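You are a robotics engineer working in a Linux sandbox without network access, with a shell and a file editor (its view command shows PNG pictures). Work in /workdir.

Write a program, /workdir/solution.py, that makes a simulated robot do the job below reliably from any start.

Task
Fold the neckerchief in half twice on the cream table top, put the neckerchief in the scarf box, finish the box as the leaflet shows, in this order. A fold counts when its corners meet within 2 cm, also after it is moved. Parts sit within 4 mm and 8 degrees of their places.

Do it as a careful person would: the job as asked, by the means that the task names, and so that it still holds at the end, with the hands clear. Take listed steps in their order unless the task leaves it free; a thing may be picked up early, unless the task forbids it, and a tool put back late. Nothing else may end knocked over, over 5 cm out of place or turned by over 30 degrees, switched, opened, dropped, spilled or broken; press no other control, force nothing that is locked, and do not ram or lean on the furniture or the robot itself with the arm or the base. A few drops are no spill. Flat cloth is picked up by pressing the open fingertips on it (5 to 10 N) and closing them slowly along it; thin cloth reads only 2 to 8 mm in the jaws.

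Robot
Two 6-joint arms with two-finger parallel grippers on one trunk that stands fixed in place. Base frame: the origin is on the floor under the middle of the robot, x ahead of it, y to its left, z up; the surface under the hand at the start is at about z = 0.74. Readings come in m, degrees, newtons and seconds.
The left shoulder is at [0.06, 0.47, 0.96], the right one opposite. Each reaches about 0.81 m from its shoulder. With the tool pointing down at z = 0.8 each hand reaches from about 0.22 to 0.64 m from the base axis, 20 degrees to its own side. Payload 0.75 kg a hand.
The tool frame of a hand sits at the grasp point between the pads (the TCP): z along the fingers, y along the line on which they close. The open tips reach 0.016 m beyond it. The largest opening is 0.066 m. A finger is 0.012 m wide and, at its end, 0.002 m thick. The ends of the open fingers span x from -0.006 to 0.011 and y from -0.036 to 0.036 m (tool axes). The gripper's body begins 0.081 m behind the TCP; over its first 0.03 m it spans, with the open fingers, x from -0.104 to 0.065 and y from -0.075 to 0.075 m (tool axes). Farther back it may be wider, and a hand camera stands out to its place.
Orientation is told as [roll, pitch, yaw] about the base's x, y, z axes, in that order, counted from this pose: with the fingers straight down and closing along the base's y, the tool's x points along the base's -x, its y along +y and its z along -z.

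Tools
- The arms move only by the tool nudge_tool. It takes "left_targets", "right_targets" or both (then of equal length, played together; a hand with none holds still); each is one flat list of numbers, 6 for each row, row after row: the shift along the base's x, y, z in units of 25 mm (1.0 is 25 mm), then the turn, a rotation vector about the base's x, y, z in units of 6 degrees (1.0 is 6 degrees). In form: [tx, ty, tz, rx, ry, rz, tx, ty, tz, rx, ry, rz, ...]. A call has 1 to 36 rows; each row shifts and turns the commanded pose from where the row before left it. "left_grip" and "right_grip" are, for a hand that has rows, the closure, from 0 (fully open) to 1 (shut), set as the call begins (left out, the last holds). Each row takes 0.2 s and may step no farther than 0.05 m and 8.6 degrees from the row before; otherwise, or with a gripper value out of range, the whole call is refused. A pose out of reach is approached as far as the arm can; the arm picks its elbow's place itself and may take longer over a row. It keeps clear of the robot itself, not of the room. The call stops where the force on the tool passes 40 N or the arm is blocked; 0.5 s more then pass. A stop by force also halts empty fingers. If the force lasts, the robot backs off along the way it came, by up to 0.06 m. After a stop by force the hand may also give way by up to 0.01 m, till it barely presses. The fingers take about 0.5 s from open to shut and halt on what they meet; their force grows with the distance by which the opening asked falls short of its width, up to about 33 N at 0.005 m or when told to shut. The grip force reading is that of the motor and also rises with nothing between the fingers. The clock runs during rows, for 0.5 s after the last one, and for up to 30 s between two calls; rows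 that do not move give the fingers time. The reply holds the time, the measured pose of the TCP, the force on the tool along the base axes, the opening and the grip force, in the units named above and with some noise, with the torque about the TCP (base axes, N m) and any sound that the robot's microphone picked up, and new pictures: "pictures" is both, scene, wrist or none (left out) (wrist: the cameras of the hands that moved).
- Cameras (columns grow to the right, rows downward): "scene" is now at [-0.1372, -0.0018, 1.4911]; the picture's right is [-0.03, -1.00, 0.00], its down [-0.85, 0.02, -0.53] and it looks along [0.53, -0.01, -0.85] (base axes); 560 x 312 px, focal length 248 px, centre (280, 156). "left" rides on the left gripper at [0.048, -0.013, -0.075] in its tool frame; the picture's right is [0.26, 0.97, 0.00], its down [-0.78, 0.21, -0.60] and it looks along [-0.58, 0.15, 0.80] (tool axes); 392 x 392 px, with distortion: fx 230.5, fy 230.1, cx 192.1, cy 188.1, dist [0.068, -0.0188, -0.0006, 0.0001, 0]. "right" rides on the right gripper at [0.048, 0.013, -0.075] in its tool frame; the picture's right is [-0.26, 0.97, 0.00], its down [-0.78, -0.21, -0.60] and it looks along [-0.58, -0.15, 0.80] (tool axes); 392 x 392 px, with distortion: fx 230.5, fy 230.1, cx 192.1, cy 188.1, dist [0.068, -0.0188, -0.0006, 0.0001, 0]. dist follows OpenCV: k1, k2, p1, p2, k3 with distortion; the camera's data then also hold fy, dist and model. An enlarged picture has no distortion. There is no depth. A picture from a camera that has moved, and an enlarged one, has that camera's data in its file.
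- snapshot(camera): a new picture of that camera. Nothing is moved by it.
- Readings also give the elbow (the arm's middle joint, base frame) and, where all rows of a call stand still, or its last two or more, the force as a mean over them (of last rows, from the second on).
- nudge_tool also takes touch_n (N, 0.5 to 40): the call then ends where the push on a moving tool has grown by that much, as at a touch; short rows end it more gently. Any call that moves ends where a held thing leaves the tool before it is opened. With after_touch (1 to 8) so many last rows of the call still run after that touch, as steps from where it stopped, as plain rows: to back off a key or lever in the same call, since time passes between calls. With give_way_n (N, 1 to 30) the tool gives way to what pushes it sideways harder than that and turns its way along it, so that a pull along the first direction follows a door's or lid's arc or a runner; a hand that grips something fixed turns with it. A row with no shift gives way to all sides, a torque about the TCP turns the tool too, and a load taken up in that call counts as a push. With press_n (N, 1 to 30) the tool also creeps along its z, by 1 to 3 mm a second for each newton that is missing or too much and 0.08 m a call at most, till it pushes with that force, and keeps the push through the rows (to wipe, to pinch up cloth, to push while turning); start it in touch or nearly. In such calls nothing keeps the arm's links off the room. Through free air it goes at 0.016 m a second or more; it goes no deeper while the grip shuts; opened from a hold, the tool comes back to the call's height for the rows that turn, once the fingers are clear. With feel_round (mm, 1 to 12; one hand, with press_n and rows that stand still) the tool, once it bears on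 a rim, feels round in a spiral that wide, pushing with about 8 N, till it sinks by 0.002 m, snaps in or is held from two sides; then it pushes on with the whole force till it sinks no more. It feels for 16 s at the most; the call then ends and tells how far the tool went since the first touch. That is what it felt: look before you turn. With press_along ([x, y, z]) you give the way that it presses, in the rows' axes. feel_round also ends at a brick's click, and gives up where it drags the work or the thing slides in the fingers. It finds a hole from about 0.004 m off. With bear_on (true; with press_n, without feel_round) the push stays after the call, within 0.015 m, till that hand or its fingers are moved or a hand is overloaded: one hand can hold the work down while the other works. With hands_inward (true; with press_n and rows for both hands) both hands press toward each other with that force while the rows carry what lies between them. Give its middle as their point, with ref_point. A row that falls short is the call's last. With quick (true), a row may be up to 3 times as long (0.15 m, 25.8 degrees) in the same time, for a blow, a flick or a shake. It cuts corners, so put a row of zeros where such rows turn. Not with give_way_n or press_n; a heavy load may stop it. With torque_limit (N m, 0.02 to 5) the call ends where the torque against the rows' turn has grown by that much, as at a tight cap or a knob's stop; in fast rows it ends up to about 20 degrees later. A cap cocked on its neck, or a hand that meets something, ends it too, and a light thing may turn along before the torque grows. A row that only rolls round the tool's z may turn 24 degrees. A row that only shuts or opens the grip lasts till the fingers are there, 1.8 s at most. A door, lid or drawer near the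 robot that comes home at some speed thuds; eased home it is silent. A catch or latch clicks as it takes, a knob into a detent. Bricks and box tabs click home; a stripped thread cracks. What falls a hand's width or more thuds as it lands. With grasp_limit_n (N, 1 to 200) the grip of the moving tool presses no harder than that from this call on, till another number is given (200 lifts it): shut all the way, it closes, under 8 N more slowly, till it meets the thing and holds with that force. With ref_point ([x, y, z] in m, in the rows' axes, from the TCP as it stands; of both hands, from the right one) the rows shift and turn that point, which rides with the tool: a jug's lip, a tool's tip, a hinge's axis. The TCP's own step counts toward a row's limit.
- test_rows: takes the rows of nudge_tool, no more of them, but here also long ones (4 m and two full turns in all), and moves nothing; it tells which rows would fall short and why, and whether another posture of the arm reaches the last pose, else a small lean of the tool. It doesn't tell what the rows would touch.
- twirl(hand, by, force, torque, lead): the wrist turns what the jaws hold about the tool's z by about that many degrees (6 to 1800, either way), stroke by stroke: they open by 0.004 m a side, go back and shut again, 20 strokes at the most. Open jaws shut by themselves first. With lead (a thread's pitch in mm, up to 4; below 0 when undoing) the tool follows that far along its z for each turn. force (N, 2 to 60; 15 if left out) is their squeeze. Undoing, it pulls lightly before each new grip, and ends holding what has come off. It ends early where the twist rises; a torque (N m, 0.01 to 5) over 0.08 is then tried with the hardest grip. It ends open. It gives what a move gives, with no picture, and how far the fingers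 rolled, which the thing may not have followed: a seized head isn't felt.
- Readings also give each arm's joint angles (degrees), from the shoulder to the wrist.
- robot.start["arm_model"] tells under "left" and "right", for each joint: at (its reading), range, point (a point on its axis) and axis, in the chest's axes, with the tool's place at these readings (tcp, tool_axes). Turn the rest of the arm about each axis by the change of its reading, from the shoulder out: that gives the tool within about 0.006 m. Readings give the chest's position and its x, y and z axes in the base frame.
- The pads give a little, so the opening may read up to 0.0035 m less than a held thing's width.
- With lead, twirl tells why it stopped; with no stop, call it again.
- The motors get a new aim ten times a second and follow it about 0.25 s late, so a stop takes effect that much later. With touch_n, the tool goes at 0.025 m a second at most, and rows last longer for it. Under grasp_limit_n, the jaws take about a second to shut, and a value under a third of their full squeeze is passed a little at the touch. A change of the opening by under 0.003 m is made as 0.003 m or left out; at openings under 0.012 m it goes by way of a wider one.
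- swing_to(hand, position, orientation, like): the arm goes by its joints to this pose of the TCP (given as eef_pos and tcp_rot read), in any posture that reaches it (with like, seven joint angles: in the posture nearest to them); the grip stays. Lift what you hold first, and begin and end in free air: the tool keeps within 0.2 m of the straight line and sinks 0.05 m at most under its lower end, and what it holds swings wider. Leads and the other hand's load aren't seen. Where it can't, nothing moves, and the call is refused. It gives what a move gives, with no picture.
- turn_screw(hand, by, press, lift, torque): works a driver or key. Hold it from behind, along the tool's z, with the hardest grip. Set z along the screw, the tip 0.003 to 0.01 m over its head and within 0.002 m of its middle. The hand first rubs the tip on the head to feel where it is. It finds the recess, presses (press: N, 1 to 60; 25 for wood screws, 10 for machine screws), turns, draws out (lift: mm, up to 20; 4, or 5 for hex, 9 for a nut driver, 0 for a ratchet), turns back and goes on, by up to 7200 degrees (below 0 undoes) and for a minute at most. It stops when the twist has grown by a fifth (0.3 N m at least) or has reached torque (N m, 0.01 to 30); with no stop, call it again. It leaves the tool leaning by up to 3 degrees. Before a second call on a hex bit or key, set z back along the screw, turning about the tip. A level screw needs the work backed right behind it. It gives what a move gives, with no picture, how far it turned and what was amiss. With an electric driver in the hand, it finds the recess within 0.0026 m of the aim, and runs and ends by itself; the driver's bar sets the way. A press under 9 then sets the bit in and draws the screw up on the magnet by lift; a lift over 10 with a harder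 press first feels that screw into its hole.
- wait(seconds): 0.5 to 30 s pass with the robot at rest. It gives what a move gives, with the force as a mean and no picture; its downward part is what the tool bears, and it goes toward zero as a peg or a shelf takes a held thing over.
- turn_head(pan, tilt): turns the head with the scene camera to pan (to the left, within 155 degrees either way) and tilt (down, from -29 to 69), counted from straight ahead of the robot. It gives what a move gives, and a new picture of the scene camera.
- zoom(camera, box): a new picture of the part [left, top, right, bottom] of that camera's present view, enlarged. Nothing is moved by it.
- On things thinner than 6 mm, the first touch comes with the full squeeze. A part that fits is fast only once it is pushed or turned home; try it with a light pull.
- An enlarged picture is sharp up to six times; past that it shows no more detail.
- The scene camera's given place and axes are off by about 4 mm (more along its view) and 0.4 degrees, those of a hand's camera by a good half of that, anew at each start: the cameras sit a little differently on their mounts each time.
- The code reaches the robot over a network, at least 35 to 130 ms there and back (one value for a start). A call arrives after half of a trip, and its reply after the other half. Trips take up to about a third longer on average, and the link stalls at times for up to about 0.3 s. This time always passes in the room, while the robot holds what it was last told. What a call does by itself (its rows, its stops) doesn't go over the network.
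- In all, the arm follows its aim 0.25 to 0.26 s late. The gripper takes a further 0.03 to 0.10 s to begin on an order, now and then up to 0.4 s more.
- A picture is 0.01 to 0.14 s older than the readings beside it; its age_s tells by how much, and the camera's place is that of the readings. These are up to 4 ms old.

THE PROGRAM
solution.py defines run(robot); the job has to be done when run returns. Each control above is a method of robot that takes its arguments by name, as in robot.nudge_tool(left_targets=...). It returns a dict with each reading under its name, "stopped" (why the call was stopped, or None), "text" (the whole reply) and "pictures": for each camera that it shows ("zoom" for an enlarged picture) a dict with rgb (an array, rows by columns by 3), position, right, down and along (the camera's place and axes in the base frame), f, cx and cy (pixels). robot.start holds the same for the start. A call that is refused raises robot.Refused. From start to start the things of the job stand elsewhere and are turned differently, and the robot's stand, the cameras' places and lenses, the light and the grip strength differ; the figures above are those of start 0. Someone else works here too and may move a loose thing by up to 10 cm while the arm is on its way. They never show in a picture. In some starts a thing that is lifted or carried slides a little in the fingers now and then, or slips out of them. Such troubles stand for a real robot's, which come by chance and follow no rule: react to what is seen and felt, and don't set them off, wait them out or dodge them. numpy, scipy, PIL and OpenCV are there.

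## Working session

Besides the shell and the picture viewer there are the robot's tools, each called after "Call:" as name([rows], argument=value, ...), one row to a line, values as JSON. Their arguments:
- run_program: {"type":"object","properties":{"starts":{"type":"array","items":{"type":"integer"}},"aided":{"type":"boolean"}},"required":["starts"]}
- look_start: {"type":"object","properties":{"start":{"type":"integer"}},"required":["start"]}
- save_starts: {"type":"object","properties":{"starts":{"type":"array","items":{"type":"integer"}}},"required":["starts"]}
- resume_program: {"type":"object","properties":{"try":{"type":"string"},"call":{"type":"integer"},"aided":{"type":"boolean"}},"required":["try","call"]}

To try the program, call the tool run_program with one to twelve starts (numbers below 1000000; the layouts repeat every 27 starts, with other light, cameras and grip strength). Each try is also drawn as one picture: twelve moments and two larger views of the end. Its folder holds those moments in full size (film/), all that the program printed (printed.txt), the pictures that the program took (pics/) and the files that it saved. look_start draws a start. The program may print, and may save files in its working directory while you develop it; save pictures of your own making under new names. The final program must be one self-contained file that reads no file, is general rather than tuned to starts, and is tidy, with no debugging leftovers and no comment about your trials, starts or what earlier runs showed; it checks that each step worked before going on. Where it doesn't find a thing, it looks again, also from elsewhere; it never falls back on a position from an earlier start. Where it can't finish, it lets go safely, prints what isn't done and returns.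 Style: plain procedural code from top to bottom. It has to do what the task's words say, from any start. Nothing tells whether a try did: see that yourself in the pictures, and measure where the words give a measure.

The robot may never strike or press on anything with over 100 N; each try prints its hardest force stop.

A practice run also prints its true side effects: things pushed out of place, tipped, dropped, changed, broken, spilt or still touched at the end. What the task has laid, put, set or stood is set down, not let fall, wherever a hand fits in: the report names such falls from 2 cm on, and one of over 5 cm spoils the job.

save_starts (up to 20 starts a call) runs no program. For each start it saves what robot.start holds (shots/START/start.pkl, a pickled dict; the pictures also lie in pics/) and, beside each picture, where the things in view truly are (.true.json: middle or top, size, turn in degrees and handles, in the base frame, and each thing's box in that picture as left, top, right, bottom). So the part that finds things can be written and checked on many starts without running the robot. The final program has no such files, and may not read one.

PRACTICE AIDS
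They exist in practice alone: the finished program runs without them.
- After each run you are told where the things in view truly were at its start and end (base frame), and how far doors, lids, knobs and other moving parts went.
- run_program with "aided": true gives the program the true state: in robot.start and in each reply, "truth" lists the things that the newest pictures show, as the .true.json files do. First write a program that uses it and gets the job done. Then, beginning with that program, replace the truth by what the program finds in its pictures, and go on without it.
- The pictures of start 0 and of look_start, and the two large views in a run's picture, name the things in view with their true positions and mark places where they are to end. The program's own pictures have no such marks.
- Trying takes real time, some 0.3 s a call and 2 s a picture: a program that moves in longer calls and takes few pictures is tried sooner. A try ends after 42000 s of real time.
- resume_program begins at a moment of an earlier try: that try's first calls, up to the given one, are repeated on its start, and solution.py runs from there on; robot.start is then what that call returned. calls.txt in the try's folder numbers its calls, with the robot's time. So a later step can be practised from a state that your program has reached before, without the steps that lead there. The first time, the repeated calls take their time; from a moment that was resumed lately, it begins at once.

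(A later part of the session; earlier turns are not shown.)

```bash
cd /workdir && cat dev/p7_cloth.py
```

```text
# ---------------------------------------------------------------- holding the cloth

CLOTH_SQUEEZE = 7
PINCH_SPAN = 0.045
PRESS = {"press_n": 7, "press_along": [0, 0, -1]}
ONE_LAYER = 0.00245                         # a pinched single layer reads less than this
JAMMED = 0.007                              # and cloth that is wedged crosswise in the jaws more than this
CORNER_HOLD = np.array([0.031, 0.015])      # along the edge on which the jaws close, and in from it


def holds_cloth(*hands):
    return all(opening(hand) > 0.0012 for hand in hands)


def pinch_choice(hand, xy, way, wish=None):
    """(cost, yaw, lean) of the easiest pinch at xy that closes along `way`; the cost is infinite if there is none."""
    best = (np.inf, 0.0, 0.0)
    out, blocks = outward(hand, xy), np.vstack([[PLATE], carton_blocks("box"), carton_blocks("lid")])
    for yaw in (out + wrap(bearing(way) + side - out) for side in (90, -90)):
        ahead = 1 if abs(yaw - out) < 90 else -1
        for lean in np.array([0, 6, 12, -8, 18, 24, -16, 30, 36]) * ahead:
            T = tool_pose(above(xy, 0.0), yaw, lean)
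            if clearance(gripper_points(T, PINCH_SPAN), blocks) > 0.008 and reaches(hand, T, shifted(T, UP * 0.08)):
                best = min(best, (abs(lean) / 15 + abs(yaw - (out if wish is None else wish)) / 90, yaw, lean))
                break
    return best


def hover(spots, aside=0.0):
    """Brings the open hands over their spots (xy, yaw, lean), each from its own side, and has their cameras look."""
    goals = {hand: tool_pose(above(xy, 0.075), yaw, lean) for hand, (xy, yaw, lean) in spots.items()}
    if aside:
        swing({hand: shifted(T, [0, aside * SIDE[hand], 0.03]) for hand, T in goals.items()}, quick=True)
    swing(goals, grips={hand: JAWS for hand in spots}, quick=not aside, rest=2, pictures="wrist")


def close_look(hand, plan, xy, radius=0.09, within=0.017):
    """Where the hand's picture shows the bit of cloth that the plan has at xy; None if it is no longer there."""
    view = hand_view(hand)
    close = cloth_plan(view, xy - 0.12, xy + 0.12)
    points = xy + patch((-radius, radius), (-radius, radius))
    near_cloth = cv2.dilate(plan["red"].astype(np.float32), np.ones((9, 9))) * cv2.erode(plan["seen"].astype(np.float32), np.ones((7, 7)), borderValue=0)
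    points = points[(np.linalg.norm(points - xy, axis=1) < radius) & (plan_sample(plan, near_cloth, points) > 0.5)]
    shift = np.zeros(2)
    for blur in (0.005, 0.002):
        due = plan_at(plan, points, blur)[0]

        def misses(shift):
            ink, seen = plan_at(close, points + shift, blur)
            return (ink - seen * due) / max(np.linalg.norm(seen * due), 1e-3)
        shift = least_squares(lambda shift: np.r_[misses(shift), 10 * shift], shift, x_scale=1e-3, max_nfev=12).x
    note("close look", hand, shift * 1000, "%.2f" % (misses(shift) ** 2).sum())
    dump("close_" + hand, (view, plan["view"], xy))
    return xy + shift if (misses(shift) ** 2).sum() < 0.85 and np.linalg.norm(shift) < within else None


def come_down(goals, span, exact=True):
    """Lowers the hands to their goals in steps that never go back up, so that the joints' friction keeps its way."""
    for _ in range(3):
        glide({hand: [shifted(T, UP * 0.04)] for hand, T in goals.items()}, step=0.02, grips=dict.fromkeys(goals, span))
        for room in (0.029, 0.021, 0.015, 0.01, 0.006, 0.003)[::1 if exact else 2]:
            glide({hand: [shifted(T, UP * min(room, pose(hand)[2, 3] - T[2, 3] - 0.0015))] for hand, T in goals.items()}, step=0.015)
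        note("down", [(pose(hand) - T)[:3, 3] * 1000 for hand, T in goals.items()])
        if all(abs((pose(hand) - T)[:2, 3] @ T[:2, 1]) < (0.002 if exact else 0.0045) for hand, T in goals.items()):
            break


def press_on(spots, high=0.0, exact=True):
    """Presses the open fingertips evenly on the cloth at each spot (xy, yaw, lean)."""
    come_down({hand: tool_pose(above(xy, 0.002 + high), yaw, lean) for hand, (xy, yaw, lean) in spots.items()}, PINCH_SPAN, exact)
    still(spots, 8, **PRESS)
    level = {hand: np.r_[0, 0, 0, np.cross(UP, pose(hand)[:3, 1]) * pose(hand)[2, 1]] for hand in spots}
    nudge({hand: [row] + [np.zeros(6)] * 3 for hand, row in level.items()}, **PRESS)
    note("pressed", [(tips(hand) - above(spots[hand][0], 0)) * 1000 for hand in spots])


def gather(hands):
    """Shuts the pressing fingers slowly."""
    still(hands, 10, dict.fromkeys(hands, 0), grasp_limit_n=CLOTH_SQUEEZE, **PRESS)
    stuck = [hand for hand in hands if opening(hand) > 0.0055]
    if stuck:
        note("stuck", [opening(hand) for hand in hands])
        still(stuck, 5, dict.fromkeys(stuck, 0), grasp_limit_n=CLOTH_SQUEEZE + 2, **PRESS)
    note("pinched", [(hand, opening(hand)) for hand in hands])


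def pinch(spots, high=0.0, exact=True):
    """Pinches the cloth at each spot (xy, yaw, lean) and lifts a little; tells whether the hands have it."""
    press_on(spots, high, exact)
    gather(list(spots))
    lift(spots, 0.04)
    note("lifted", [opening(hand) for hand in spots])
    return holds_cloth(*spots) and all(opening(hand) < JAMMED for hand in spots)


def leaning_poses(hand, points, sag=0.025):
    """Tool poses for (x, y, height, yaw) of the fingertips, leaning outward as far as the reach asks for."""
    leans = [0]
    for *xy, height, yaw in points:
        out = outward(hand, xy)             # the motors' aim lies above and beyond the sagging hand
        poses = ((lean, tool_pose(above(xy, height), yaw, lean, out)) for lean in range(max(leans[-1] - 8, 0), 110, 4))
        leans.append(next((lean for lean, T in poses if reaches(hand, T, shifted(T, sag * np.r_[heading(out) / 2, 1]), margin=5)), None))
        if leans[-1] is None:
            raise Trouble(f"the {hand} arm cannot carry the cloth to {np.round([*xy, height], 2)}")
    leans, steps = np.array(leans[1:]), np.arange(len(points))
    leans = (leans - 6 * abs(steps[:, None] - steps)).max(1)
    leans = np.convolve(np.pad(leans, 1, "edge"), [0.25, 0.5, 0.25], "valid")
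    return [tool_pose(above(xy, height), yaw, lean, outward(hand, xy)) for (*xy, height, yaw), lean in zip(points, leans)]


def haul(paths, brisk=False, **options):
    """Takes the fingertips through (x, y, height, yaw), in one quick row each if brisk; tells whether they have got there
    with the cloth."""
    points = {hand: [np.r_[tips(hand) - UP * W["table"], yaw_of(hand)]] for hand in paths}
    for goals in zip(*paths.values()):
        count = 3 if brisk else 1 + int(max(max(dist(points[hand][-1][:3], goal[:3]) / 0.03, abs(points[hand][-1][3] - goal[3]) / 6)
                                            for hand, goal in zip(paths, goals)))
        for hand, goal in zip(paths, goals):
            points[hand] += list(np.linspace(points[hand][-1], goal, count + 1)[1:])
    for hand, way in points.items():        # the wrist does not roll all the way round
        for point in way[1:]:
            point[3] = np.clip(point[3], outward(hand, point) - 160, outward(hand, point) + 160)
    begun = 1
    for sag in (0.025, 0.055):              # an arm that has fallen short goes on with more lean
        poses = {hand: leaning_poses(hand, way[begun:], sag) for hand, way in points.items()}
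        if brisk:
            glide({hand: way[2::3] for hand, way in poses.items()}, 0.148, 24.0, quick=True, **options)
        else:
            glide(poses, 0.046, **options)
        left = sum(np.linalg.norm(np.array(way)[:, :3] + UP * W["table"] - tips(hand), axis=1) for hand, way in points.items())
        note("haul", [((tips(hand) - above(way[-1], way[-1][2])) * 1000).round() for hand, way in points.items()], [opening(hand) for hand in paths])
        if left[-1] < 0.04 * len(paths) or brisk or W["reply"]["stopped"] or not holds_cloth(*paths):
            break
        begun = max(int(left.argmin()), 1)
    return holds_cloth(*paths) and left[-1] < 0.05 * len(paths)


def haul_both(path, half, yaws, **options):
    """Takes both hands, `half` to either side of the cloth's middle line, through (x, height)."""
    return haul({hand: [(x, cloth_middle() + SIDE[hand] * half, height, yaws[hand]) for x, height in path] for hand in HANDS},
                **options)


def let_go(*hands):
    """Opens the hands and draws them back from the cloth."""
    still(hands, 3, dict.fromkeys(hands, 0.035))
    try:
        glide({hand: [shifted(pose(hand), -0.07 * pose(hand)[:3, 2])] for hand in hands}, step=0.015)
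    except Trouble:
        park(*hands)


def put_down():
    """Lays what the hands still hold of the cloth on the middle of the table, and parks them."""
    holding = [hand for hand in HANDS if holds_cloth(hand) and opening(hand) < 0.015 and tips(hand)[2] > W["table"] + 0.05]
    for hand in HANDS:
        if hand not in holding and tips(hand)[2] < W["table"] + 0.06:
            still([hand], 3, {hand: max(opening(hand), 0.035)})
    park(*(hand for hand in HANDS if hand not in holding))
    if holding:
        half = min(dist(tips("left"), tips("right")) / 2, 0.15) if len(holding) == 2 else 0.05
        try:
            uncross_wrists(holding)
            haul({hand: [(x, cloth_middle() + SIDE[hand] * half, height, np.clip(yaw_of(hand), -135, 135))
                         for x, height in ((0.36, np.clip(tips(hand)[2] - W["table"], 0.15, 0.3)), (0.46, 0.04))] for hand in holding})
        finally:
            let_go(*holding)
            park(*holding)


def free_the_hands():
    """After a step that was cut short: sets down whatever the hands hold, and parks them."""
    for step in (unload, put_down, put_down):
        try:
            step()
        except (Trouble, W["robot"].Refused) as trouble:
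            print(f"While freeing the hands: {trouble}")


# ---------------------------------------------------------------- spreading the cloth

def hold_on(hand, sheet, u, doubt):
    """A hold on the sheet's first edge, at the length u along it."""
    xy, corner = on_sheet(sheet, (u, CORNER_HOLD[1])), bool(u < CLOTH / 2)
    inward = bearing(unit(sheet[2]) + corner * unit(sheet[1]))
    cost, yaw, lean = pinch_choice(hand, xy, sheet[1], inward + SIDE[hand] * 40)
    return {"hand": hand, "spot": (xy, yaw, lean), "corner": corner, "cost": cost + doubt,
            "twist": SIDE[hand] * 40 + wrap(yaw - inward - SIDE[hand] * 40), "sense": np.sign(np.linalg.det(sheet[1:]))}


def corner_holds(hand, plan, sheets):
    """Holds at flat corners, closing along each sheet's first edge."""
    near = patch((0.006, 0.065), (0.006, 0.03))
    return [hold_on(hand, sheet, CORNER_HOLD[0], 4 * (print_misses(plan, sheet, near, 0.002) ** 2).sum()) for sheet in sheets]


def best_holds(hands, plan, worth):
    """Holds at corners, or else on the outline, the best first. worth(xy) tells how well a place suits; below zero it does not."""
    corners = [way for sheet, _ in find_corners(plan, 0.42) if worth(sheet[0]) > 0 for way in (sheet, flipped(sheet))]
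    holds = [hold for hand in hands for hold in corner_holds(hand, plan, corners)]
    if all(hold["cost"] > 4 for hold in holds):
        edges = [(sheet, 3 + 8 * miss - worth(on_sheet(sheet, (CLOTH / 2, 0)))) for sheet, miss in find_borders(plan, worth)]
        holds += [hold_on(hand, sheet, CLOTH / 2, doubt) for hand in hands for sheet, doubt in sorted(edges, key=lambda edge: edge[1])[:8]]
    return sorted((hold for hold in holds if hold["cost"] < np.inf), key=lambda hold: hold["cost"])


def take_hold(plan, hold, clean=False):
    """Pinches the cloth at a hold. A clean one has to be at its very spot and on one layer, or it is let go again."""
    hand, (xy, yaw, lean) = hold["hand"], hold["spot"]
    dump("tip", (plan["view"], [], hold["spot"]))
    note("HOLD", hand, "corner" * hold["corner"], xy, "%.0f %.0f cost %.1f twist %.0f" % (yaw, lean, hold["cost"], hold["twist"]))
    hover({hand: hold["spot"]})
    seen = close_look(hand, plan, xy, 0.04, 0.012)
    hold["corner"] &= seen is not None
    if hold["corner"] or not clean:
        if pinch({hand: (xy if seen is None else seen, yaw, lean)}, 0.0, False) and (on_corner(hold) or not clean):
            return True
        lift([hand], -0.025)
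        let_go(hand)
    park(hand)
    return False


def table_end():
    """An x at which cloth hangs down in front of the table. Drawn up over the edge from there, it cannot tuck under."""
    return 0.175 + ahead()


def trail_tip(hold, turned, lower):
    """Lets the cloth hang from one hold and draws it onto the table, so that its farthest corner trails. Gives the way to that."""
    hand, side = hold["hand"], SIDE[hold["hand"]]
    start, end = np.array([table_end(), -side * 0.07]), np.array([0.59 + ahead(), side * 0.19])
    yaw = hold["twist"] - side * (148 - turned)
    up = [(*tips(hand)[:2], max(tips(hand)[2] - W["table"], 0.3), yaw_of(hand)), (0.3, -side * 0.02, 0.55, yaw), (*start, 0.55, yaw)]
    over = [(*start, 0.4 - lower, yaw), (*(start + end) / 2, 0.37 - lower, yaw), (*end, 0.27 - lower, yaw)]
    return unit(start - end) if haul({hand: up}, rest=5) and haul({hand: over}, rest=1) else None


def on_corner(hold):
    """Whether a hand has a corner and nothing else."""
    return hold["corner"] and opening(hold["hand"]) < ONE_LAYER


def trail_corner(holds, half):
    """Lets the cloth hang from two holds and draws it onto the table. Gives the plan and the holds on corners that trail
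    there, the best first: those next to a corner that is held."""
    yaws = {hand: hold["twist"] - SIDE[hand] * 90 for hand, hold in holds.items()}
    near = table_end()
    if not haul_both([(0.42, 0.3), (0.3, 0.44), (near, 0.44)], half, yaws, rest=5):
        return None, []
    oc("hang0")
    if not haul_both([(near, 0.22), (near + 0.2, 0.19), (near + 0.42, 0.07)], half, yaws, rest=1):
        return None, []
    plan = see_cloth()
    dump("trail", plan["view"])
    meet("TRAILED")
    sheets, found = [way for sheet, _ in find_corners(plan, 0.42) for way in (sheet, flipped(sheet))], []
    keepers = [hand for hand in holds if on_corner(holds[hand])]
    for rank, keeper in enumerate(keepers or sorted(HANDS, key=opening)):
        for sheet in sheets:
            way = tips(keeper)[:2] - sheet[0]
            if 0.25 < np.linalg.norm(way) < 0.4 and unit(way) @ unit(sheet[1]) > 0.9 or not keepers and way[0] > 0.15:
                along, across = corner_holds(OTHER[keeper], plan, [sheet, flipped(sheet)])
                shared = {"last": bool(keepers), "sense": along["sense"]}
                doubt = 1.5 * (rank + (bool(keepers) and along["sense"] != SIDE[OTHER[keeper]]))
                found += [{**hold, **shared, "across": k, "cost": hold["cost"] + 2 * k + doubt} for k, hold in enumerate((along, across))]
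    return plan, sorted((hold for hold in found if hold["cost"] < np.inf), key=lambda hold: hold["cost"])


def hang_by_two_corners(plan, failures):
    """From any heap: gets a corner into each hand, two that are neighbours. Gives the holds, the older first, or None.

    Hung from a point of its edge, the cloth ends in a corner; hung from that point and that corner, in a neighbour of it.
    """
    middle = np.median(W["cloth"], axis=0)
    choices = best_holds(HANDS, plan, lambda xy: 10 * dist(xy, middle))
    choices = [hold for k, hold in enumerate(choices) if all(dist(hold["spot"][0], other["spot"][0]) > 0.015 for other in choices[:k])]
    if failures % 4 == 3 or not choices:
        fetch_cloth(failures // 2)
        return None
    kept, new, lower = choices[failures % 4 % len(choices)], None, 0.0
    if not take_hold(plan, kept):
        return None
    for turned in (0, 50, -40, 90, 0, 50):
        if new is None:
            way = trail_tip(kept, turned, lower)
            if way is None:
                return None
            plan = see_cloth()
            dump("trail", plan["view"])
            meet("TRAILED")
            last = ((plan["low"] + cloth_outline(plan)[0] * plan["cell"]) @ way).max()
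            if last - tips(kept["hand"])[:2] @ way < 0.2:
                lower = min(lower + 0.1, 0.2)
                continue
            choices = best_holds([OTHER[kept["hand"]]], plan, lambda xy: 20 * (xy @ way - last + 0.1))
            if not choices or not take_hold(plan, choices[0]):
                continue
            new = choices[0]
        mark("PC")
        holds = {hold["hand"]: hold for hold in (kept, new)}
        half = dist(tips("left"), tips("right")) / 2
        plan, choices = trail_corner(holds, half)
        if not choices and holds_cloth(*HANDS):
            plan, choices = trail_corner(holds, half - 0.03)
        if not holds_cloth(*HANDS):
            return None
        free = choices[0]["hand"] if choices else (kept if on_corner(new) else new)["hand"]
        kept, new, lower = holds[OTHER[free]], None, 0.0
        let_go(free)
        if choices and take_hold(plan, choices[0], clean=True):
            new = choices[0]
            if new["last"]:
                return kept, new
        else:
            park(free)
    return None


def hang_taut(yaws, most):
    """Lifts the cloth by two corners and takes the hands apart till it holds them back, or up to `most`. Gives half their
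    distance, or None if the cloth is lost."""
    def apart(step):
        nudge({hand: [[0, SIDE[hand] * step / 2, 0, 0, 0, 0], np.zeros(6)] for hand in HANDS})
        return tips("left")[1] - tips("right")[1]
    x, _, z = (tips("left") + tips("right")) / 2
    if not haul_both([(np.clip(x, 0.36, 0.48), height) for height in (np.clip(z - W["table"], 0.15, 0.39), 0.39)], 0.124, yaws):
        return None
    widths = [apart(0.012)]
    while widths[-1] < most - 0.008 and len(widths) < 16:
        widths.append(apart(0.012))
        if widths[-1] - widths[-2] < 0.006:
            widths.append(apart(-0.026))
            break
    note("taut", np.array(widths) * 1000)
    return widths[-1] / 2 if holds_cloth(*HANDS) else None


# The x and the height of the hands. A lay begins with a level run, so that the hem trails when it lands and does not tuck under.
LAY_TOWARD = [(0.655, 0.412), (0.517, 0.392), (0.455, 0.29), (0.41, 0.155), (0.315, 0.068), (0.262, 0.018)]
LAY_AWAY = [(0.18, 0.412), (0.328, 0.392), (0.4, 0.29), (0.445, 0.155), (0.54, 0.1), (0.59, 0.09)]
TAKE_UP = [(0.3, 0.1), (0.42, 0.3), (0.5, 0.41)]


def fling(approach, lay, half, yaws):
    """Lets the cloth hang still where the lay begins, and then lays it briskly."""
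    reach = shoulder("left")[0] + np.sqrt(0.7 ** 2 - (shoulder("left")[1] + abs(cloth_middle()) - half) ** 2)
    approach, lay = ([(min(x + ahead(), reach), height) for x, height in path] for path in (approach, lay))
    return haul_both(approach + lay[:1], half, yaws, rest=10) and haul_both(lay[1:], half, yaws, brisk=True, rest=2)


def far_corners(edges):
    """The sheets at the two corners of an open cloth that end up outside the folds, one for each hand; v runs toward the robot."""
    sheets = sorted((edge[min(edge, key=sum)] for edge in edges), key=lambda sheet: -sheet[0, 0])[:2]
    sheets = [sheet if sheet[2, 0] < sheet[1, 0] else flipped(sheet) for sheet in sheets]
    return dict(zip(HANDS, sorted(sheets, key=lambda sheet: -sheet[0, 1])))


def tucked_under(plan, sheet):
    """Whether the red hem is broken at a corner. One that is tucked under would stay so through all the folding."""
    red = plan_sample(plan, plan["red"], on_sheet(sheet, np.moveaxis(np.mgrid[-0.02:0.056:0.0005, -0.02:0.056:0.0005], 0, -1))) > 0.5
    parts = cv2.connectedComponents(cv2.erode(red.astype(np.uint8), cv2.getStructuringElement(cv2.MORPH_ELLIPSE, (5, 5))))[1]
    return not np.intersect1d(parts[-1, :72], parts[:72, -1]).any()


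def far_part():
    """Of a cloth that is laid but still held: whether its far part lies flat, and whether it does right out to its corners."""
    plan = see_cloth()
    edges = by_edges(flat_part(plan, [sheet for sheet, _ in find_corners(plan, 0.4)]))
    flat = any(sum(j < 2 and sheet[2, 0] < -0.7 for (_, j), sheet in edge.items()) > 12 for edge in edges)
    dump("laid", plan["view"]); meet("LAID"); note("FAR", len(edges[0]), "".join("-T"[int(tucked_under(plan, sheet))] for sheet in far_corners(edges).values()) if flat else "x")  # DEV
    return flat, flat and not any(tucked_under(plan, sheet) for sheet in far_corners(edges).values())


def leave_corners(half, yaws):
    """Lets go of the near corners so that they spread out."""
    x = LAY_TOWARD[-1][0] + ahead()
    way = "bc"[int(W["reply"]["time_s"] * 10) % 2]; note("RELEASE", way)  # DEV
    if way == "b":
        haul_both([(x, 0.04)], half, yaws, rest=1)
    else:
        for inward, height in ((0.008, 0.011), (0.015, 0.006), (0.0, 0.006)):
            haul_both([(x, height)], half - inward, yaws)
    let_go(*HANDS)


def lay_flat(half, yaws, tries=3):
    """Lays out toward the robot the cloth that hangs taut from two corners.

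    Far corners that tuck under each time are bent. The cloth is then laid the other way, to be taken by them next.
    """
    approach, flat = [], True
    W["laid away"] = False
    for _ in range(tries):
        if not fling(approach, LAY_TOWARD, half, yaws):
            return False
        approach, (flat, clean) = TAKE_UP, far_part()
        if clean:
            break
    else:
        W["laid away"] = flat
    if not W["laid away"]:
        leave_corners(half, yaws)
        return True
    note("AWAY", tries)
    if not fling(approach + [(0.3, 0.45)], LAY_AWAY, half, yaws):
        return False
    dump("away", see_cloth()["view"]); meet("FLUNG")  # DEV
    haul_both([(tips("left")[0] - 0.03, 0.06)], half, yaws)
    let_go(*HANDS)
    return True
```

```bash
cd /workdir && cat dev/p7b_fold.py
```

```text
# ---------------------------------------------------------------- folding

MIDDLE_HOLD = np.array([CLOTH / 2, 0.014])
MIDDLE_PATCHES = [patch((CLOTH / 2 - half, CLOTH / 2 + half), (0.006, depth)) for half, depth in ((0.06, 0.15), (0.09, 0.18), (0.045, 0.21))]


def ahead():
    """How much farther off than usual the table begins."""
    return max(W["near"] - 0.222, 0.0)


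def edge_middle(plan, edge):
    """The sheet at the middle of an edge, set along it by the dots and by the stripe's length from the corners."""
    sheet, stripe = edge[3, 0], 0.0172
    middle = on_sheet(sheet, (CLOTH / 2, stripe))
    fits = [fit_print(plan, sheet, uv) for uv in MIDDLE_PATCHES]
    shifts = [0.0] + [(on_sheet(fit, (CLOTH / 2, stripe)) - middle) @ sheet[1] for fit, miss in fits if miss < 0.15]
    for first, way in ((0, 1), (6, -1)):
        if all((i, 0) in edge for i in range(first, 3, way)):
            points = [on_sheet(edge[i, 0], (NODES[i] - way * (NODES[0] - stripe) * (i == first), stripe)) for i in range(first, 3 + way, way)]
            shifts.append(way * (CLOTH / 2 - stripe - sum(map(dist, points, points[1:]))))
    note("middle", np.array(shifts) * 1000)
    return np.vstack([sheet[0] + np.median(shifts) * sheet[1], sheet[1:]])


def pinch_pair(plan, spots, exact=True):
    """Both hands pinch their spots (xy, yaw, lean), after a close look."""
    hover(spots)
    seen = {hand: close_look(hand, plan, spot[0]) for hand, spot in spots.items()}
    return all(xy is not None for xy in seen.values()) and pinch({hand: (seen[hand], *spots[hand][1:]) for hand in spots}, 0.0, exact)


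def middle_spots(plan, edges):
    """Pinches (xy, yaw, lean) for both hands at the middles of two opposite edges; None if there are none."""
    choices = []
    for pair in zip(edges, edges[2:] + edges[:2]):
        if all((3, 0) in edge for edge in pair) and pair[0][3, 0][2] @ heading(-90) > 0.6:
            sheets = {hand: edge_middle(plan, edge) for hand, edge in zip(HANDS, pair)}
            spots, total = {}, 0
            for hand, sheet in sheets.items():
                xy = on_sheet(sheet, MIDDLE_HOLD)
                cost, yaw, lean = pinch_choice(hand, xy, sheet[1], bearing(sheet[2]))
                spots[hand], total = (xy, yaw, lean), total + cost
            choices.append((total, spots))
    cost, spots = min(choices, key=lambda choice: choice[0], default=(np.inf, None))
    return spots if cost < 4 else None


def bar_poses(grips, x, y, height, line, rolls, toes=(0, 0)):
    """The hands' poses at the ends of a fold that runs from the right hand to the left one in the direction `line`.

    grips: each hand's distance from the fold's middle and its yaw from `line`.
    rolls: the hands' turns about the fold; toes: their leans toward its middle.
    """
    poses = {}
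    for hand, roll, toe in zip(HANDS, np.broadcast_to(rolls, 2), toes):
        half, yaw = grips[hand]
        point = above(np.array([x, y]) + SIDE[hand] * half * heading(line), height)
        R = turn(np.append(-np.radians(roll) * heading(line), 0)) @ tool_pose(point, line + yaw, -SIDE[hand] * toe, line)[:3, :3]
        poses[hand] = frame(point - TIP * R[:, 2], R)
    return poses


def fold_pose(xy, height, line, roll, toe):
    """The right hand's pose on a fold that it holds alone."""
    return bar_poses(dict.fromkeys(HANDS, (0.0, 180)), *xy, height, line, roll, (0, toe))["right"]


def carry_bar(grips, path, step=0.03, **options):
    """Takes the fold through (x, y, height, line, rolls, toes); tells whether it has got there and is still held."""
    poses = [bar_poses(grips, *point) for point in path]
    glide({hand: [both[hand] for both in poses] for hand in HANDS}, step, **options)
    note("bar", [((pose(hand) - poses[-1][hand])[:3, 3] * 1000).round() for hand in HANDS], [opening(hand) for hand in HANDS])
    return holds_cloth(*HANDS) and all(gap(pose(hand), poses[-1][hand])[0] < 0.04 for hand in HANDS)


def lay_bar(grips, path, tag):
    """Lets the cloth hang still at the path's first point, then lays it down briskly, so that its hems do not tuck under."""
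    if not carry_bar(grips, path[:1], rest=8):
        return False
    oc("hang" + tag)
    mark("hang" + tag)
    return carry_bar(grips, path[1:], 0.145, swivel=22.0, quick=True, rest=1)


def leave_fold(*hands):
    still(hands, 3, dict.fromkeys(hands, 0.02))
    glide({hand: [shifted(pose(hand), -0.03 * pose(hand)[:3, 2]), shifted(pose(hand), -0.05 * pose(hand)[:3, 2] + 0.04 * UP)]
           for hand in hands}, step=0.012)


FIRST_LAY = [(0.59, 0.185, 95), (0.51, 0.165, 100), (0.435, 0.13, 95), (0.393, 0.09, 78), (0.373, 0.055, 60), (0.361, 0.03, 46),
             (0.355, 0.016, 36)]


def first_fold(plan, spots):
    """Lifts the cloth by the middles of two edges, so that it hangs double, and lays it down toward the robot."""
    if not pinch_pair(plan, spots):
        return False
    left, right = (spots[hand][0] for hand in HANDS)
    middle, line = (left + right) / 2, wrap(bearing(left - right) - 90) + 90
    grips = {hand: (0.182, 180 * round((yaw - line) / 180)) for hand, (_, yaw, _) in spots.items()}
    low, high = free_lane(0.23)
    out, y = ahead(), max(np.clip(high, -0.075, -0.045), low - 0.025)
    lay = [(x + out, y, height, 90, roll, (-5, -5)) for x, height, roll in FIRST_LAY]
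    if not carry_bar(grips, [(*middle, 0.12, line, 0), (*middle, 0.24, line, 10), (0.48 + out, y, 0.25, 90, 24), (0.55 + out, y, 0.24, 90, 70), lay[0]]):
        return False
    if not lay_bar(grips, lay, "A"):
        return False
    carry_bar(grips, [(0.32 + out, y, 0.014, 90, 18), (0.262 + out, y, 0.014, 90, 0)], 0.015)
    meet("laidA")
    leave_fold(*HANDS)
    return True


def cloth_ends(plan, start, way):
    """How far the cloth goes on from a point in this way."""
    steps = np.arange(0, 0.25, 0.001)
    inside = plan_sample(plan, cloth_outline(plan)[1], start + steps[:, None] * unit(way))
    return float(steps[np.argmax(np.r_[inside[:-1], 0] < 0.5)])


def lower_edge(hand, xy, way):
    """How far from xy the cloth ends in this way, between the hand's fingers."""
    plan, steps = cloth_plan(hand_view(hand), xy - 0.06, xy + 0.06, cell=0.001), np.arange(-0.02, 0.03, 0.0005)
    points = xy + steps[:, None, None] * way + np.linspace(-0.018, 0.018, 37)[:, None] * [-way[1], way[0]]
    return float(steps[plan_sample(plan, plan["red"], points).mean(1) > 0.5].max(initial=steps[0]))


FIRM = 0.00195                              # jaws that read less have only the very hem, and not evenly


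def pinch_step(plan, rim, out):
    """The right hand pinches both layers at their open edge. On two free layers it would take only the upper one.

    So the leaning tips stand on the strip by which the lower layer juts out, and its ridge lifts the upper one into the pads.
    """
    yaw, aim = bearing(out), 0.008
    lean = next((lean for lean in (30, 34, 38) if reaches("right", tool_pose(above(rim + out * 0.02, 0.0), yaw, lean))), 42)
    hover({"right": (rim, yaw, lean)})
    xy = close_look("right", plan, rim)
    if xy is None:
        return False
    for _ in range(3):
        press_on({"right": (xy + aim * out + 0.0033 * heading(yaw - 90), yaw, lean)}, 0.005)    # pressing, the arm creeps outward
        tip, seen = apply(pose("right"), [0.0095, 0, TIP])[:2], close_look("right", plan, rim, 0.05)
        xy = xy if seen is None else xy + out * ((seen - xy) @ out)
        beyond, room = (tip - xy) @ out, lower_edge("right", tip, out)
        dump("step", (hand_view("right"), xy, out))
        note("step", (beyond + room) * 1000, np.array([beyond, room]) * 1000)
        if room > -0.0007 and -0.003 < beyond < 0.006:
            gather(["right"])
            dump("drawn", see_cloth()["view"]); meet("drawn")  # DEV
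            if opening("right") < FIRM:
                still(["right"], 8, {"right": PINCH_SPAN}, **PRESS)
                return False
            return True
        aim += np.clip(min(0.001 - beyond, room - 0.0015), -0.005, 0.005)
    return False


SECOND_LAY = [(0.605, 0.212, 76), (0.49, 0.172, 70), (0.39, 0.077, 52), (0.34, 0.032, 38), (0.32, 0.018, 30)]
TRAIL = 0.14                                # the square swings round behind a hand like a trailer of this length


def middle_dot(xy):
    """The white dot on the cloth's middle line that the left hand's picture shows about xy; None if there is none."""
    plan = cloth_plan(hand_view("left"), xy - 0.03, xy + 0.03, 0.008, 0.0005)
    _, _, sizes, middles = cv2.connectedComponentsWithStats((plan["ink"] > 0.45).astype(np.uint8))
    dots = [plan["low"] + middle[::-1] * plan["cell"] for middle, area in zip(middles[1:], sizes[1:, 4]) if 150 < area < 1000]
    return min((dot for dot in dots if dist(dot, xy) < 0.02), key=lambda dot: dist(dot, xy), default=None)


def second_fold(plan, rim, spine, out):
    """Lifts the doubled cloth by the middles of its open edge and of its fold, and lays it down again."""
    if not pinch_step(plan, rim, out):
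        return False
    yaw, aside = bearing(out), 41 + 250 * rim[1]
    glide({"right": [fold_pose(tips("right")[:2], 0.016, yaw + 180, aside, 8)]}, step=0.01, rest=1)
    xy = spine + out * ((tips("right")[:2] - spine) @ out - (CLOTH / 2 - 0.012))
    lean = next((lean for lean in (0, 4) if reaches("left", tool_pose(above(xy, 0.0), yaw, lean))), 8)
    hover({"left": (xy, yaw, lean)}, 0.1)
    dump("close_left", (hand_view("left"), plan["view"], xy))
    note("spine", lower_edge("left", xy, -out) * 1000)
    xy -= out * np.clip(lower_edge("left", xy, -out) - 0.009, -0.012, 0.008)     # fingers that reach over the fold take both layers
    dot = middle_dot(xy + 0.019 * out)
    note("DOT", None if dot is None else np.array([(dot - xy) @ out, (dot - xy) @ heading(yaw + 90)]) * 1000)
    xy = xy if dot is None else dot - 0.0185 * out + 0.002 * heading(yaw + 90)
    press_on({"left": (xy - 0.003 * heading(outward("left", xy)), yaw, lean)}, 0.002)
    dump("spine", (hand_view("left"), xy, out))
    gather(["left"])
    length = dist(tips("left")[:2], tips("right")[:2])
    note("length", length)
    mark("heldB")
    grips = dict.fromkeys(HANDS, (length / 2 - 0.0025, 180))
    if not (holds_cloth(*HANDS) and turn_bar(grips, aside) and lay_bar(grips, second_lay(), "B")):
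        return False
    meet("laidB")
    mark("laidB")
    relays(length)  # DEV
    leave_square()
    return True


def second_lay(toe=12):
    y = min(max(free_lane(0.305)[0], 0.0), free_lane(0.135)[1])
    return [(x + ahead(), y, height, 93, roll, (12, toe)) for x, height, roll in SECOND_LAY]


def turn_bar(grips, aside):
    """Lifts a fold that runs away from the robot and turns it crosswise. The right wrist can follow only if it is bent over."""
    middle = (tips("left") + tips("right"))[:2] / 2
    lift(HANDS, 0.04)
    if not carry_bar(grips, [(*(middle + [0.005, 0.01]), 0.13, 180, (-5, aside + 10), (4, 8)),
                             (*(middle + [0.02, 0.025]), 0.22, 170, (0, aside + 15), (5, 10)), (0.42, 0.0, 0.24, 140, (40, 60), (14, 10))]):
        return False
    cross_wrist("right", -16)
    x, y, _, *grip = second_lay()[0]
    return carry_bar(grips, [(0.48, y / 2, 0.245, 100, 68, (14, 8)), (x, y, 0.235, *grip)])


def leave_square():
    """Lets go of the square. The left hand first draws it round by its closed corner, till the last fold faces the box."""
    leave_fold("right")
    park("right")
    meet("right off")
    xy, trailing, path = tips("left")[:2], -42.0, []
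    twist = yaw_of("left") - trailing
    glide({"left": [tool_pose(above(xy, 0.02), trailing + twist)]}, swivel=3.5)
    while trailing < 53:
        xy = xy - 0.012 * heading(trailing + 78)
        trailing += np.degrees(0.012 / TRAIL)
        path.append((*xy, 0.02, trailing + twist))
    haul({"left": path})
    leave_fold("left")


SCOOP_SPAN = 0.036


def scoop_pose(xy, way, lean):
    """The pose in which the lower fingertip stands on the table at xy and points this way."""
    T = tool_pose(above(xy, 0.0), way - 90, lean, way)
    return shifted(T, (SCOOP_SPAN / 2 + 0.002) * T[:3, 1] * np.sign(T[2, 1]) + 0.002 * UP)


def scoop(target, inward):
    """The right hand slides one finger under the cloth as far as `target`, about in the direction `inward`, and shuts."""
    blocks = blocks_but("cloth")
    for lean, way in ((lean, inward + by) for lean in (45, 40, 35, 30) for by in (0, -10, 10, -20, 20, -30, 30)):
        over = tool_pose(above(target - 0.02 * heading(way), 0.1), way - 90, 20, way)
        start, end = scoop_pose(target - 0.044 * heading(way), way, lean), scoop_pose(target, way, lean)
        if (way - outward("right", target) > 22 and clearance(gripper_points(start, SCOOP_SPAN), blocks) > 0.011
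                and reaches("right", over) and reaches("right", over, shifted(start, UP * 0.06), start, end, margin=-0.1)):
            break
    else:
        raise Trouble("the folded neckerchief cannot be reached")
    swing({"right": over}, grips={"right": SCOOP_SPAN}, quick=True)
    come_down({"right": start}, SCOOP_SPAN)
    still(["right"], 6, press_n=3, press_along=[0, 0, -1])
    note("scoop", target, inward, way, lean, (pose("right") - start)[:3, 3] * 1000)
    peek("scoop", ["right"])
    step = np.r_[(end - pose("right"))[:2, 3] / 16, 0, 0, 0, 0]
    nudge({"right": [step] * 16 + [np.zeros(6)] * 2}, press_n=3, press_along=[0, 0, -1])
    note("slid", (pose("right") - end)[:3, 3] * 1000)
    peek("slid", ["right"])
    still(["right"], 10, {"right": 0}, press_n=3, press_along=[0, 0, -1], grasp_limit_n=8)
    note("scooped", opening("right"))
    if opening("right") > JAMMED:
        still(["right"], 2, {"right": SCOOP_SPAN})
        glide({"right": [shifted(start, UP * 0.006)]}, step=0.008)
        return False
    lift(["right"], 0.02)
    note("raised", opening("right"))
    return holds_cloth("right")


BOX_WAY = [(0.04, 0.1), (0.04, -0.045), (-0.088, -0.072)]       # this and the next are in the box's frame
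COMPARTMENT, COMPARTMENT_HALF, BOX_FLOOR = np.array([-0.029, 0.0]), 0.123, 0.004


def overhang(plan, corner, way, across):
    """How far lower layers jut out in this way at a corner of the upper one."""
    outline = plan["low"] + cloth_outline(plan)[0] * plan["cell"] - corner
    outline = outline[(abs(outline @ unit(across)) < 0.03) & (outline @ unit(way) > -0.03)]
    return float(np.percentile(outline @ unit(way), 90)) if len(outline) else np.inf


def edge_heights(hand, corner, along, inward):
    """How high the cloth stands at an open corner, and at the fold in which the edge that runs `along` from it ends.

    The hand's camera looks across the cloth from low down, so that it has that edge against the table.
    """
    way, xy = bearing(-inward) - 7 * SIDE[hand], corner + 0.09 * unit(along) + 0.17 * unit(inward)
    swing({hand: tool_pose(above(xy, 0.12), way, 30)}, grips={hand: JAWS}, quick=True)
    glide({hand: [tool_pose(above(xy, 0.072), way, 55)]}, swivel=4.0, rest=2, pictures="wrist")
    view, steps, heights = hand_view(hand), np.arange(-0.01, 0.21, 0.002), np.arange(0, 0.06, 0.0005)
    points = np.array([above(corner + step * unit(along), -0.01) for step in steps])[:, None] + heights[:, None] * UP
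    tops = (heights * (sample((cloth_red(view) & (colour(view)[2] > -0.9)).astype(np.float32), project(view, points)) > 0.5)).max(1)
    base = np.percentile(tops[(steps > 0.04) & (steps < 0.12)], 25)
    dump("low", (view, corner, along, inward))
    note("LOW", np.array([tops[steps < 0.025].max() - base, tops[steps > 0.12].max() - base, base - 0.01]) * 1000)
    park(hand)
    return tops[steps < 0.025].max() - base, tops[steps > 0.12].max() - base


def corners_meet(juts, curl=0.0):
    """Whether the corners are close enough, when lower layers jut out so far and the upper corner stands so high."""
    most = np.interp(W["reply"]["time_s"] / PATIENCE, (0.4, 0.9), (0.0165, 0.021))     # at first, with a margin
    return np.linalg.norm(np.r_[np.maximum(np.add(juts, 0.005), 0), 0.7 * curl]) < most


def share_covered(plan):
    return cloth_outline(plan)[1].sum() * (plan["cell"] / CLOTH) ** 2


def square_in_box():
    """Of a cloth that lies well folded at the box: the shift that would centre it, and its turn from the walls. Otherwise None."""
    view = look_at(carton_corners("box", W["box"]), 0.02)
    plan = cloth_plan(view, W["box"][:2] - [0.2, 0.2], W["box"][:2] + [0.16, 0.22], BOX_FLOOR + 0.003)
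    dump("boxed", view)
    sheets = flat_part(plan, [sheet for sheet, _ in find_corners(plan, 0.5)])
    if (0, 0) not in sheets or len(sheets) < 3 or share_covered(plan) > 0.32:
        return None
    corner, u, v = sheets[0, 0]
    juts = overhang(plan, corner, -u, v), overhang(plan, corner, -v, u)
    sheet = sheets.get((1, 1), sheets[0, 0])
    shift = apply(flat_frame(W["box"]), [*COMPARTMENT, 0])[:2] - on_sheet(sheet, (CLOTH / 4, CLOTH / 4))
    turned = wrap(bearing(sheet[1] + sheet[2]) - 45 - W["box"][2], 90)
    note("IN BOX", np.array(juts) * 1000, len(sheets), share_covered(plan), shift * 1000, turned)
    return (shift, turned) if corners_meet(juts) else None


def draw_into_box(trailing):
    """The right hand draws the square, whose middle lies in the direction `trailing` from it, over the box's wall.

    It never pushes the cloth, and the last stretch, across the compartment, turns the square in line with the walls.
    """
    box, xy = flat_frame(W["box"]), tips("right")[:2]
    twist, path = yaw_of("right") - trailing, []
    goals = apply(box, np.c_[BOX_WAY, np.zeros(len(BOX_WAY))])[:, :2]
    for goal in goals:
        while dist(xy, goal) > 0.008 and len(path) < 120:
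            turned = np.clip(wrap(bearing(xy - goal) - trailing), -75, 75)
            xy = xy - 0.01 * heading(trailing + turned)
            trailing += np.degrees(0.01 / TRAIL * np.sin(np.radians(turned)))
            to_wall = apply(np.linalg.inv(box), [*xy, 0])[1] - SHAPES["box"][0][1]
            height = min(np.interp(to_wall, (0.03, 0.13), (0.075, 0.03)), np.interp(dist(xy, goals[-1]), (0, 0.15), (0.028, 0.075)))
            yaw = np.clip(trailing + twist, *outward("right", xy) + np.array([-155, 155]))
            path.append((*xy, height, yaw))
    path = leaning_poses("right", path[1::2] + path[-1:])
    note("draw", len(path), trailing)
    for part in (path[:1], path[1:]):
        glide({"right": part}, step=0.021, rest=1)
        if not holds_cloth("right") or gap(pose("right"), part[-1])[0] > 0.03:
            return False
    square = square_in_box()
    shift = 0.01 * unit(goals[-1] - goals[-2]) if square is None else square[0]
    xy = np.clip(apply(np.linalg.inv(box), [*(tips("right")[:2] + shift), 0])[:2], (-0.115, -0.098), (0.0, 0.0))
    glide({"right": [tool_pose(above(apply(box, [*xy, 0]), 0.022), yaw)]}, step=0.01, rest=1)
    still(["right"], 3, {"right": 0.02})
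    lift(["right"], 0.08)
    return True
```

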